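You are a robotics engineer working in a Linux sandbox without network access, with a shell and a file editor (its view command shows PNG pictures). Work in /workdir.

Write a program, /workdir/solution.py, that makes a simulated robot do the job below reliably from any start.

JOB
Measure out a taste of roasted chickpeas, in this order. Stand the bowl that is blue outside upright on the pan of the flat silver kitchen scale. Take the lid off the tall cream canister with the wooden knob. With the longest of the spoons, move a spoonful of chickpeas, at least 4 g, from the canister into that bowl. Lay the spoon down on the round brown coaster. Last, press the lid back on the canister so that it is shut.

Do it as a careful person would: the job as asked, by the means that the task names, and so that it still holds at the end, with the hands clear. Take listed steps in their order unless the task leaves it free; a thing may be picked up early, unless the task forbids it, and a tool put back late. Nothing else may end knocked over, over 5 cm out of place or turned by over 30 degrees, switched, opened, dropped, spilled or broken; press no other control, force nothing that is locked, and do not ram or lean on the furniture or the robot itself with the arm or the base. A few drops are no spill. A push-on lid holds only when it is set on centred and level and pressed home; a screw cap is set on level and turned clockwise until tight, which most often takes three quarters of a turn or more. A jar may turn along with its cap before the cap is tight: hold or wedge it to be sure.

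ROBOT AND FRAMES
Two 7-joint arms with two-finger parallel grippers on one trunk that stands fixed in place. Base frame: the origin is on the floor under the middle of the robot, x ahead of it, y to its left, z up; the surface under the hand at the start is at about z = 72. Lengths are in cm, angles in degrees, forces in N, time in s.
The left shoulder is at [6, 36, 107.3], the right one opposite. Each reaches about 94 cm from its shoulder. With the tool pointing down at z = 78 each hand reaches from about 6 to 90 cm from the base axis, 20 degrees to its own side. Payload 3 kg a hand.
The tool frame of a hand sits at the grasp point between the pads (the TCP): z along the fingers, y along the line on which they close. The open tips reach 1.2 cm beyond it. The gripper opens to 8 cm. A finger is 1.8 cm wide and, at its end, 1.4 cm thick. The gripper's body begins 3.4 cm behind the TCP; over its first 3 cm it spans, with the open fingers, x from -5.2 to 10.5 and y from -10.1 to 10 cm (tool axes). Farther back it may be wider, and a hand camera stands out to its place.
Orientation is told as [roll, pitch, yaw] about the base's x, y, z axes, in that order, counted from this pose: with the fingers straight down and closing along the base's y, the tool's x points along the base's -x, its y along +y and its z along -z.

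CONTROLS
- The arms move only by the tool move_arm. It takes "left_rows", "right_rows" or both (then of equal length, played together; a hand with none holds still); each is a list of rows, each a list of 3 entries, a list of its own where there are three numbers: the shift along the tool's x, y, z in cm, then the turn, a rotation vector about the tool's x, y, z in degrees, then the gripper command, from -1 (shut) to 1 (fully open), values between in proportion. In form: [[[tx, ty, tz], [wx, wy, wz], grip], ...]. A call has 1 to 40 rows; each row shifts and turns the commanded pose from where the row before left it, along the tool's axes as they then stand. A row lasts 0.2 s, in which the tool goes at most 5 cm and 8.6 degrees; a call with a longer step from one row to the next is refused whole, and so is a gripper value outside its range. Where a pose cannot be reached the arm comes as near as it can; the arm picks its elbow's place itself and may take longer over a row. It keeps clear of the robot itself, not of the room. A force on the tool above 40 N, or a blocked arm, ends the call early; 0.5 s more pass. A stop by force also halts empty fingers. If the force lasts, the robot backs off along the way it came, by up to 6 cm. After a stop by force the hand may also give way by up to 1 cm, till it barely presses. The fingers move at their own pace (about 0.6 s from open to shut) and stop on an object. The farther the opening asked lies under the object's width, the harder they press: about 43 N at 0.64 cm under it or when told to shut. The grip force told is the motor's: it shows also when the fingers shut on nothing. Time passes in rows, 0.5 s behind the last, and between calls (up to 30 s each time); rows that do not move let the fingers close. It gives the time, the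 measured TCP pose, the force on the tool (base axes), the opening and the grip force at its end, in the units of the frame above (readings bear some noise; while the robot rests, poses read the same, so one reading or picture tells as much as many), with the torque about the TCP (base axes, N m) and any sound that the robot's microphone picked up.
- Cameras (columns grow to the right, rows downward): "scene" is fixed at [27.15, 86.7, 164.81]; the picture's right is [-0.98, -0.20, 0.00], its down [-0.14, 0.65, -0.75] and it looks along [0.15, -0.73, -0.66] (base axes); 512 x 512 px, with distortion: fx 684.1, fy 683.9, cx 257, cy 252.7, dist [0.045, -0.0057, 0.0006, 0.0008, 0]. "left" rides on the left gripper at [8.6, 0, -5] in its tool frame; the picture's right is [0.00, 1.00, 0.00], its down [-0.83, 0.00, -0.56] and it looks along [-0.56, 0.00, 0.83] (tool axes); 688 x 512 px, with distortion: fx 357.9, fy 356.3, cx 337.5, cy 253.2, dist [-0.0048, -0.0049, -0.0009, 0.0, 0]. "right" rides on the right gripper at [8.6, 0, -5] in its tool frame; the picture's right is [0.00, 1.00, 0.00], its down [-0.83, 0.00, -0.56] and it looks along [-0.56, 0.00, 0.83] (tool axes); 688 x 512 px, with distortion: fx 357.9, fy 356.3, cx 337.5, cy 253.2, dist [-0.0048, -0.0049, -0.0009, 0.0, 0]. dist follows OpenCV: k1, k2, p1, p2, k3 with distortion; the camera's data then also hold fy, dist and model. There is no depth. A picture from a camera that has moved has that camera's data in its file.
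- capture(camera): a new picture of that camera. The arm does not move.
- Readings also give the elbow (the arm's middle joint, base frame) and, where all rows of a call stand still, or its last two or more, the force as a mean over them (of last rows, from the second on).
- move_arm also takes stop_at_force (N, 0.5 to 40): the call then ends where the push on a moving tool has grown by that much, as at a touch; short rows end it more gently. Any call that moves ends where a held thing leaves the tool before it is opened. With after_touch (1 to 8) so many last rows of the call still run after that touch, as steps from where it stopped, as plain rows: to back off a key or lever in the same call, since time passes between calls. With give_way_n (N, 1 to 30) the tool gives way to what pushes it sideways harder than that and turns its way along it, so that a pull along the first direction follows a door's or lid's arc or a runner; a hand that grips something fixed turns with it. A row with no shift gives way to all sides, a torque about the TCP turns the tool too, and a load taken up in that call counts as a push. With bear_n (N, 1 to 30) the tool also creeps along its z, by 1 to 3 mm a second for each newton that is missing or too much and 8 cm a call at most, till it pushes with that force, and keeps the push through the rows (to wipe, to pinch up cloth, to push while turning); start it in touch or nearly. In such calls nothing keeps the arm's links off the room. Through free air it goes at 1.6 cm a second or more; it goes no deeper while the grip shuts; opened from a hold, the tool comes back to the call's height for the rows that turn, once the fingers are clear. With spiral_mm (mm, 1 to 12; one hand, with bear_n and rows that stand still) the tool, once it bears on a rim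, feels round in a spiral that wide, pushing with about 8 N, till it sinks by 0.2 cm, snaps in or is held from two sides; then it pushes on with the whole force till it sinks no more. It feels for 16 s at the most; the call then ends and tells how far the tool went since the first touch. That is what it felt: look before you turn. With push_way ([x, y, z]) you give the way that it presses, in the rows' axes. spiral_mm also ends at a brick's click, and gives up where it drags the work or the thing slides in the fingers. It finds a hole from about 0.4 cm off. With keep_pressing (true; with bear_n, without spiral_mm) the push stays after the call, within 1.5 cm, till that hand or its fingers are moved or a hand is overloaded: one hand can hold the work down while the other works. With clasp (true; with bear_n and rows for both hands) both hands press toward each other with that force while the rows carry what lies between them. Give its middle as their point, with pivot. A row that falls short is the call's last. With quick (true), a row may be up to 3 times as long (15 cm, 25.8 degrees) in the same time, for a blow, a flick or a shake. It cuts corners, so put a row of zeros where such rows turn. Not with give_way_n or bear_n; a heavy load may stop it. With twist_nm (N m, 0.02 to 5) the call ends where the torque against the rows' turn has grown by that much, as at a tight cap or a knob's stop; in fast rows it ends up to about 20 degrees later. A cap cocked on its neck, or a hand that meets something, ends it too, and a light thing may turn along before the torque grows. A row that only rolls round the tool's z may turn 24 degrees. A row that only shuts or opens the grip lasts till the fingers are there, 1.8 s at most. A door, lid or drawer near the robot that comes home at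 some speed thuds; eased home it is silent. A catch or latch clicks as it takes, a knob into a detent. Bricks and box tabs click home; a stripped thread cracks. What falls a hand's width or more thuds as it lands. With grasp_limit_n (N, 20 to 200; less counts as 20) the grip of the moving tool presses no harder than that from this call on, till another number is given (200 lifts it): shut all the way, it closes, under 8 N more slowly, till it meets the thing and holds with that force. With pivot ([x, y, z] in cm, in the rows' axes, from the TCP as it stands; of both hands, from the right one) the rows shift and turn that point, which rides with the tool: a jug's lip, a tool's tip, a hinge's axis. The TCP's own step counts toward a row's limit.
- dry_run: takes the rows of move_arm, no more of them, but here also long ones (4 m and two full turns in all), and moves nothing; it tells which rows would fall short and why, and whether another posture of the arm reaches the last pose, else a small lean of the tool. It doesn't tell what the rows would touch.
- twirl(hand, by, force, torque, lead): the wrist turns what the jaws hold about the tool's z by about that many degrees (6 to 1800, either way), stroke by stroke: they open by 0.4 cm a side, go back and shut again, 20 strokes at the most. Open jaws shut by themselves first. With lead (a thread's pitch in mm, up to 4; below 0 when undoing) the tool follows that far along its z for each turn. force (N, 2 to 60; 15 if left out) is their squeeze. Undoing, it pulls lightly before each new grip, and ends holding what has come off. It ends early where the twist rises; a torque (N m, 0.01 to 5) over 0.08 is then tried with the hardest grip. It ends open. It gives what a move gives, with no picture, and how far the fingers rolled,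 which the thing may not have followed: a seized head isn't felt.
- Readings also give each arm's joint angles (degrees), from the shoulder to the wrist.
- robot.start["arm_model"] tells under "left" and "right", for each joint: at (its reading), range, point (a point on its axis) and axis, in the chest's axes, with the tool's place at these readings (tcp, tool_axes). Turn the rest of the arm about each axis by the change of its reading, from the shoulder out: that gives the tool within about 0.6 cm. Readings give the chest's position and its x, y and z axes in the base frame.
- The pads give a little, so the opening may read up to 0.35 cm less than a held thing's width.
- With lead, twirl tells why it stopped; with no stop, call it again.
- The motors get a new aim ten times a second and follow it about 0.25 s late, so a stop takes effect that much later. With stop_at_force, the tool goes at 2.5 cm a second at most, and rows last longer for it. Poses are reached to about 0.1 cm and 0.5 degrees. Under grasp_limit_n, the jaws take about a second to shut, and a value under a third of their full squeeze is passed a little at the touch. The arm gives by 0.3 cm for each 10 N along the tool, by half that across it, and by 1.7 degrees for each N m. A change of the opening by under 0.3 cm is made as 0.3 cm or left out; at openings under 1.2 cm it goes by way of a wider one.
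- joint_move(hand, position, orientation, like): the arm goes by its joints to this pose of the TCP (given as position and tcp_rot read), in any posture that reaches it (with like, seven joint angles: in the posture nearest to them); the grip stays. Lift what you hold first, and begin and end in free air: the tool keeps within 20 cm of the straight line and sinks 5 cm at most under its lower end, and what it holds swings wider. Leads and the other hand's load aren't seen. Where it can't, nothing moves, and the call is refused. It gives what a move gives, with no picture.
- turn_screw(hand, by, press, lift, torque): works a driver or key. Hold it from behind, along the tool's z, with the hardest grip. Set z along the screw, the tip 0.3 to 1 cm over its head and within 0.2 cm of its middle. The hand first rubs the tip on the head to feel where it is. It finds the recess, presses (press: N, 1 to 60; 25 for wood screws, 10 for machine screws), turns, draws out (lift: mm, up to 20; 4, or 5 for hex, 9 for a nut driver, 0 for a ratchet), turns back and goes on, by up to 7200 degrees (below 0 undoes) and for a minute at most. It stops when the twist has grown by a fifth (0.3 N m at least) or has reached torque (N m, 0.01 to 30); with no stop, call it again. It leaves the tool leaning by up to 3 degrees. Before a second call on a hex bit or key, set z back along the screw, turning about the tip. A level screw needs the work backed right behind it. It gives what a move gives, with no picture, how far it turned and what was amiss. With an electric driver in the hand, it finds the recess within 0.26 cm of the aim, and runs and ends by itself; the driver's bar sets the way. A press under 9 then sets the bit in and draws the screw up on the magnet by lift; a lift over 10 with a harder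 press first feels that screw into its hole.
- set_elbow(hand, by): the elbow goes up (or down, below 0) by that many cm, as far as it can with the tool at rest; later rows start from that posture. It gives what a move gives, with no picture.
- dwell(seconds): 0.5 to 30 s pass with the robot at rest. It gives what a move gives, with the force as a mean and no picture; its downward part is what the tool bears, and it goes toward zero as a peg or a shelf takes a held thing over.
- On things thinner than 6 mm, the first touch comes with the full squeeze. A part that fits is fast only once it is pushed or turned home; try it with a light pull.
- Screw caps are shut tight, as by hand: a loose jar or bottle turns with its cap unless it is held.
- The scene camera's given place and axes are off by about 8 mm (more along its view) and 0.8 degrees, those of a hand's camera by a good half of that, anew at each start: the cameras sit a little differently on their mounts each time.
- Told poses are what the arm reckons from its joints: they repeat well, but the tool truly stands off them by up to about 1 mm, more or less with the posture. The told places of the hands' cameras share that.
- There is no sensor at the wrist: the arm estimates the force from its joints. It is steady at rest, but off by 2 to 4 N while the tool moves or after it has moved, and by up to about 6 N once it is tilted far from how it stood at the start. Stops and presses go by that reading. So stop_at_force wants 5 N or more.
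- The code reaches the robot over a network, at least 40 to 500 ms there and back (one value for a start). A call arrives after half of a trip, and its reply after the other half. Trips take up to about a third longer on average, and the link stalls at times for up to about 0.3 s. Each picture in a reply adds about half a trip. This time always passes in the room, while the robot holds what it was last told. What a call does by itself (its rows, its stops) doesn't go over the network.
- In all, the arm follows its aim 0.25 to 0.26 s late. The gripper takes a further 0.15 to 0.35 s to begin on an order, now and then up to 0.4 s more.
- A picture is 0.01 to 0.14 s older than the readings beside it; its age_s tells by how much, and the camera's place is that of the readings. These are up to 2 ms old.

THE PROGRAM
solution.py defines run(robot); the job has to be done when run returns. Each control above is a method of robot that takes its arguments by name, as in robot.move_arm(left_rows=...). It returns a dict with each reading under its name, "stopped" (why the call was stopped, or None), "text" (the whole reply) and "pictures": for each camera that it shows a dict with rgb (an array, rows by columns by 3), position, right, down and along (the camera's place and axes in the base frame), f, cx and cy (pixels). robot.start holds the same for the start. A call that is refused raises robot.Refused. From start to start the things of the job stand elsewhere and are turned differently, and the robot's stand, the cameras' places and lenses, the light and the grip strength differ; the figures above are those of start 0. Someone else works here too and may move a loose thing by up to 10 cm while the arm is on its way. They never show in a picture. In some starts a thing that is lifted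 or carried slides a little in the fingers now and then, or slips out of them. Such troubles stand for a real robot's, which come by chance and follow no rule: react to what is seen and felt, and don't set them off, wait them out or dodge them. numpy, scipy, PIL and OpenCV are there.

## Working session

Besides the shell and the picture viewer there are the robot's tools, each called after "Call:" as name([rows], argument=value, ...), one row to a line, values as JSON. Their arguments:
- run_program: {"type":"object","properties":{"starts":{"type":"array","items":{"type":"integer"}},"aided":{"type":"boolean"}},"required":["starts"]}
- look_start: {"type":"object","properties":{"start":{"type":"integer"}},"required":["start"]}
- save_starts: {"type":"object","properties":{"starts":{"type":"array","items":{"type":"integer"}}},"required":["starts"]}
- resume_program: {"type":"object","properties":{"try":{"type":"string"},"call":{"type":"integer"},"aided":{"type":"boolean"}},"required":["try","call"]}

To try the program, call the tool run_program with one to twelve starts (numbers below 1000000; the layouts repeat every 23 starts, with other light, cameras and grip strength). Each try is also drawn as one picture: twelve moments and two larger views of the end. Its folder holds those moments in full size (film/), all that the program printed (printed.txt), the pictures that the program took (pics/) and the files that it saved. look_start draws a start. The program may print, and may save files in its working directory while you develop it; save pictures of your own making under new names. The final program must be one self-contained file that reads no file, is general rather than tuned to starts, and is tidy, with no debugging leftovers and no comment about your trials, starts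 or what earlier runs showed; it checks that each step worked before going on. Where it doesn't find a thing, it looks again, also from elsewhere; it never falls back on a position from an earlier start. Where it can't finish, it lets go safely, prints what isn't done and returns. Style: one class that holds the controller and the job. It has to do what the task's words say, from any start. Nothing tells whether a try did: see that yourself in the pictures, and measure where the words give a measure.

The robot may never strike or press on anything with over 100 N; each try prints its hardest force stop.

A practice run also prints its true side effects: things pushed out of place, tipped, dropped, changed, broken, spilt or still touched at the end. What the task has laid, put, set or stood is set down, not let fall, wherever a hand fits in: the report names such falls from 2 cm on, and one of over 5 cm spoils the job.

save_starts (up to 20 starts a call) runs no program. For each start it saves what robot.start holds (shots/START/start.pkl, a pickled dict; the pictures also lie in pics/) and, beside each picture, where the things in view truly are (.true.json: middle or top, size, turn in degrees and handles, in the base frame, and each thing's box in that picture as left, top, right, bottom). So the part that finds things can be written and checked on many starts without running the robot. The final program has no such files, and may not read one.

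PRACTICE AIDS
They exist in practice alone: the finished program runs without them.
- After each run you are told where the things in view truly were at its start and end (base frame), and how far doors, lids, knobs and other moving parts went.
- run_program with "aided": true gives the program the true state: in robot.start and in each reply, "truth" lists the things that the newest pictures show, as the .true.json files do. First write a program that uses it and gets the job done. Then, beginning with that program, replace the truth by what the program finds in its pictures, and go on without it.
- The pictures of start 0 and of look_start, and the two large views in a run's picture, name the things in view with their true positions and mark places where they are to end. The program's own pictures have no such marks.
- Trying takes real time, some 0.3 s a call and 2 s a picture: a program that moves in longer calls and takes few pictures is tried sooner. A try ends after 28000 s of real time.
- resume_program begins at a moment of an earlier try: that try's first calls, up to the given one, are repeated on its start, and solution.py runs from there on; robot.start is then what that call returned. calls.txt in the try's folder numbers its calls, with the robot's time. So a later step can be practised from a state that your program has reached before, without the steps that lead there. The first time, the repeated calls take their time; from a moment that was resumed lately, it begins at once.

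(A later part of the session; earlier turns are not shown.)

View /workdir/dev/m0.png

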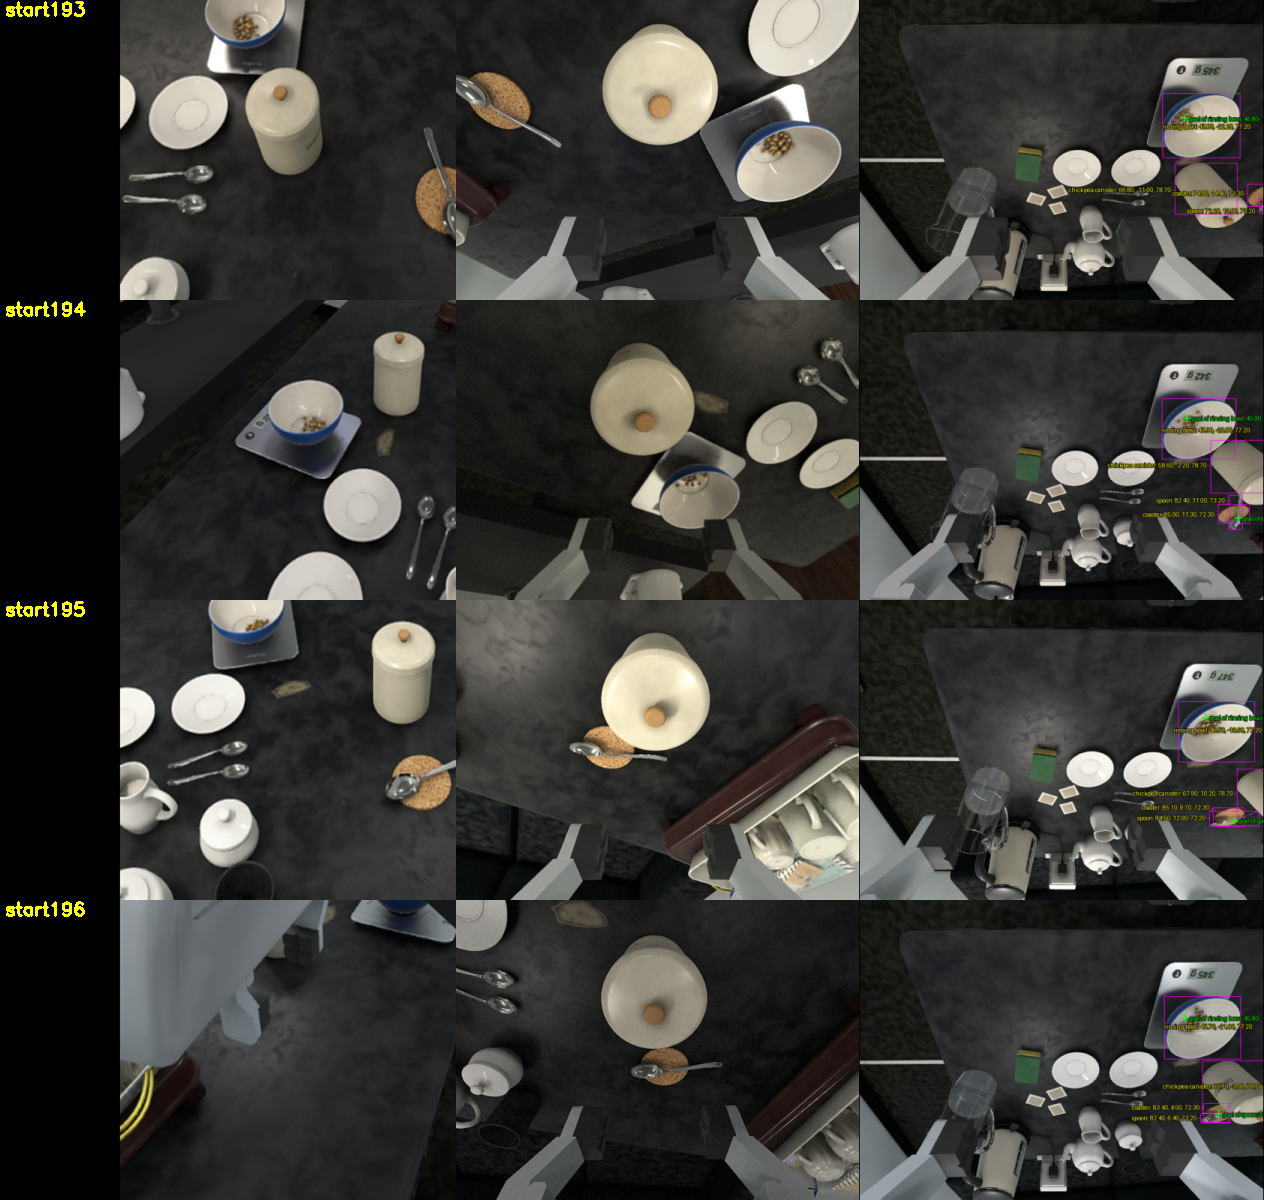

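View /workdir/dev/m1.png

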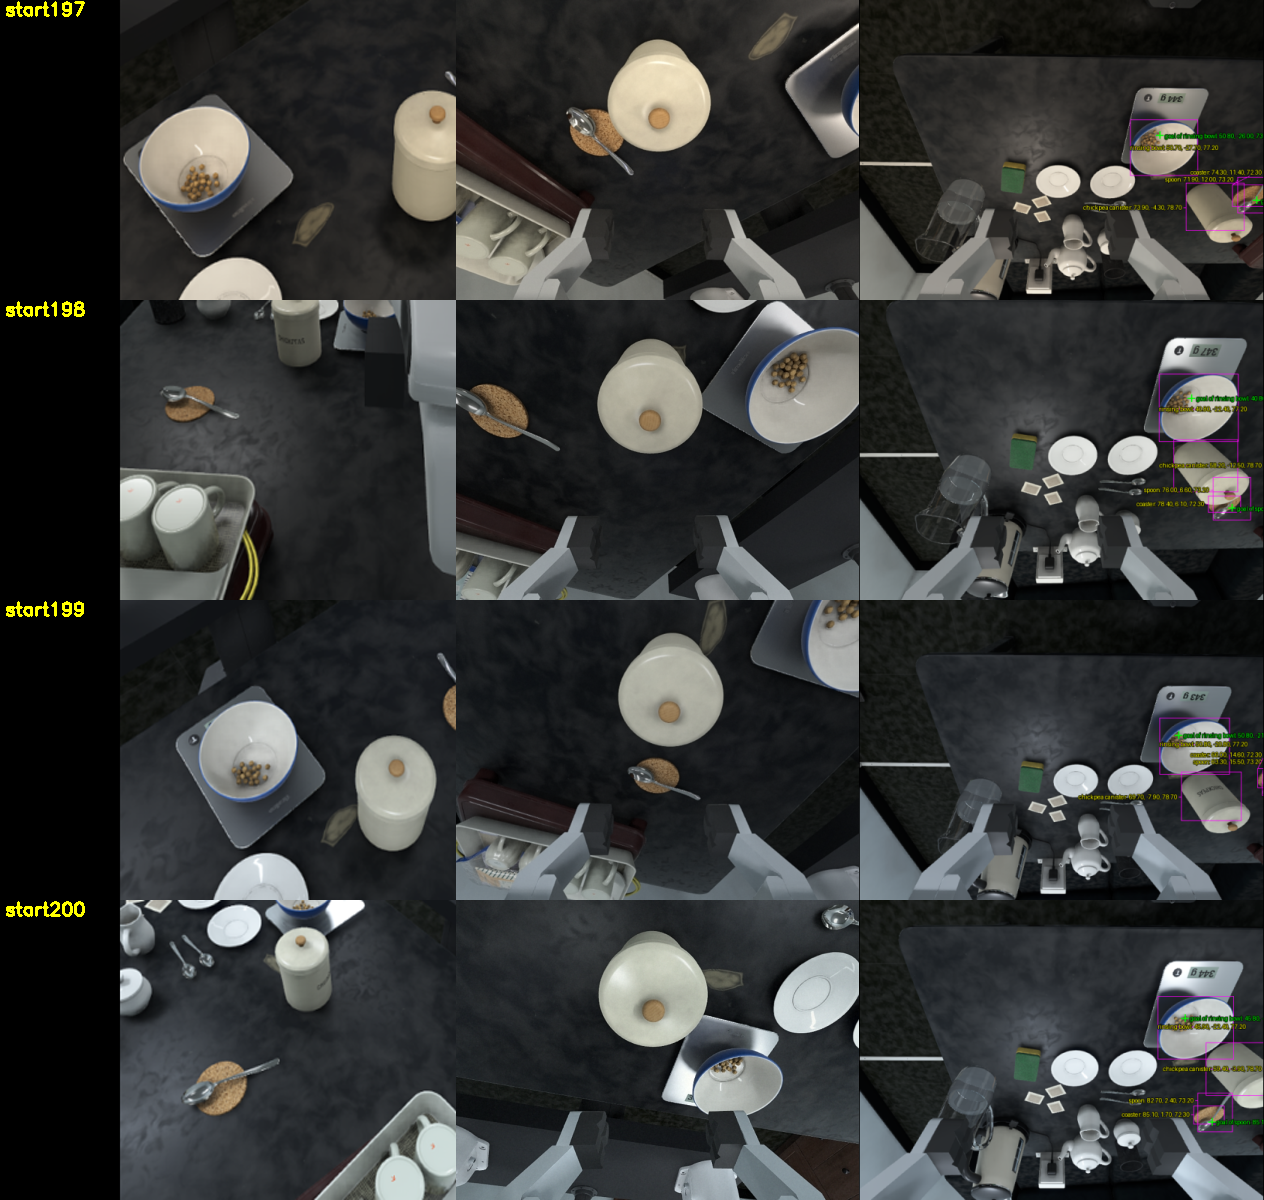

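View /workdir/dev/m2.png

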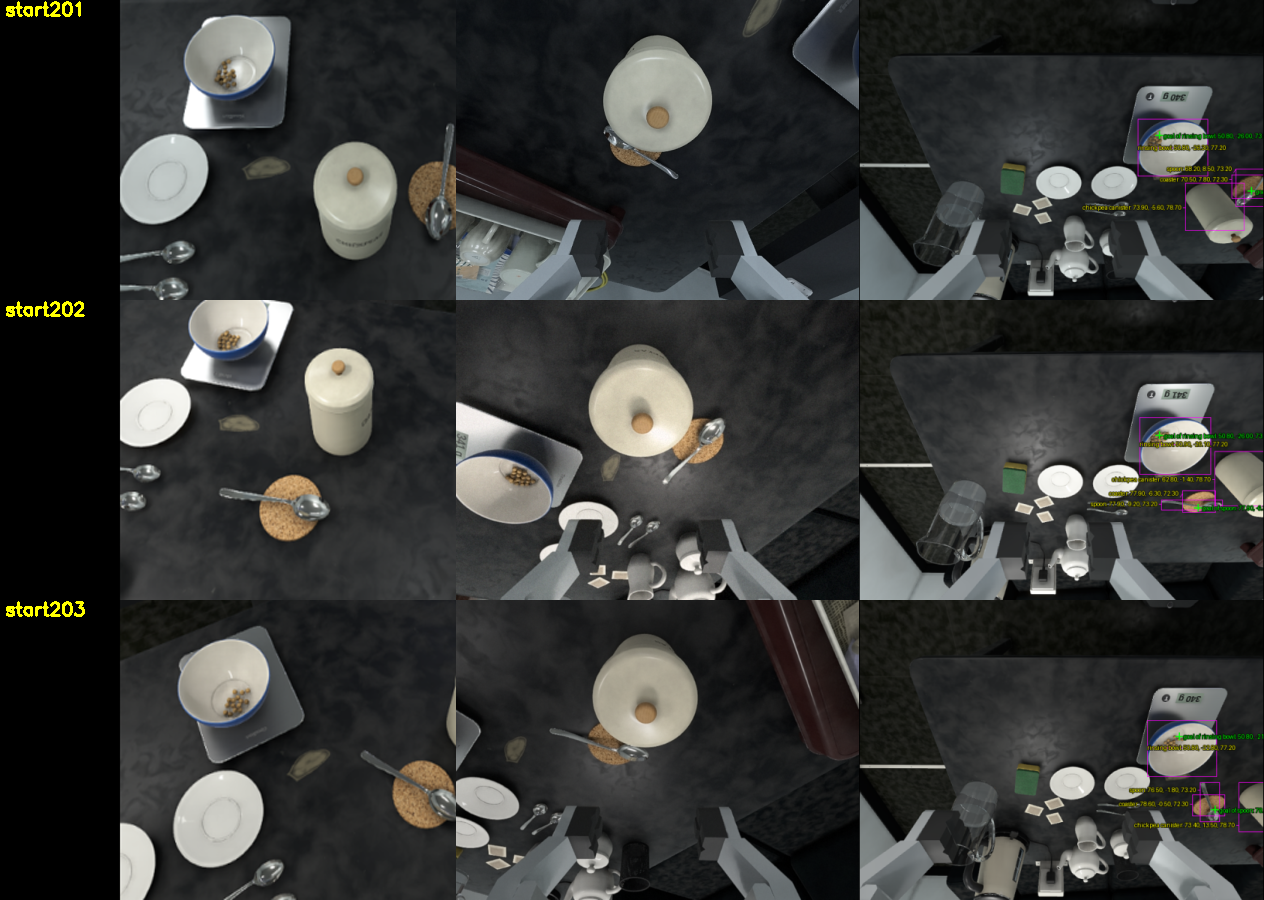

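```bash
cd /workdir; cmp solution.py runs/067_start203/solution.py && cmp solution.py runs/059_start181/solution.py && echo "identical to the tested file"; grep -nE "open\(|pickle|truth|Debug|imread|np\.load|imwrite" solution.py; grep -c "^class " solution.py; awk 'length>120' solution.py | wc -l; python3 -c "import solution; print('imports')"; cat runs/059_*/printed.txt runs/067_*/printed.txt | sed 's/with [0-9]* g/with N g/' | sort | uniq -c
```

```text
identical to the tested file
1
0
imports
     23 Done, with N g of chickpeas in the bowl.
      1 Trouble: something is in the way of the spoon.
      7 Trouble: the bowl slipped out of the fingers.
      1 Trouble: the lid has not snapped shut.
      4 Trouble: the spoon slipped out of the fingers.
```

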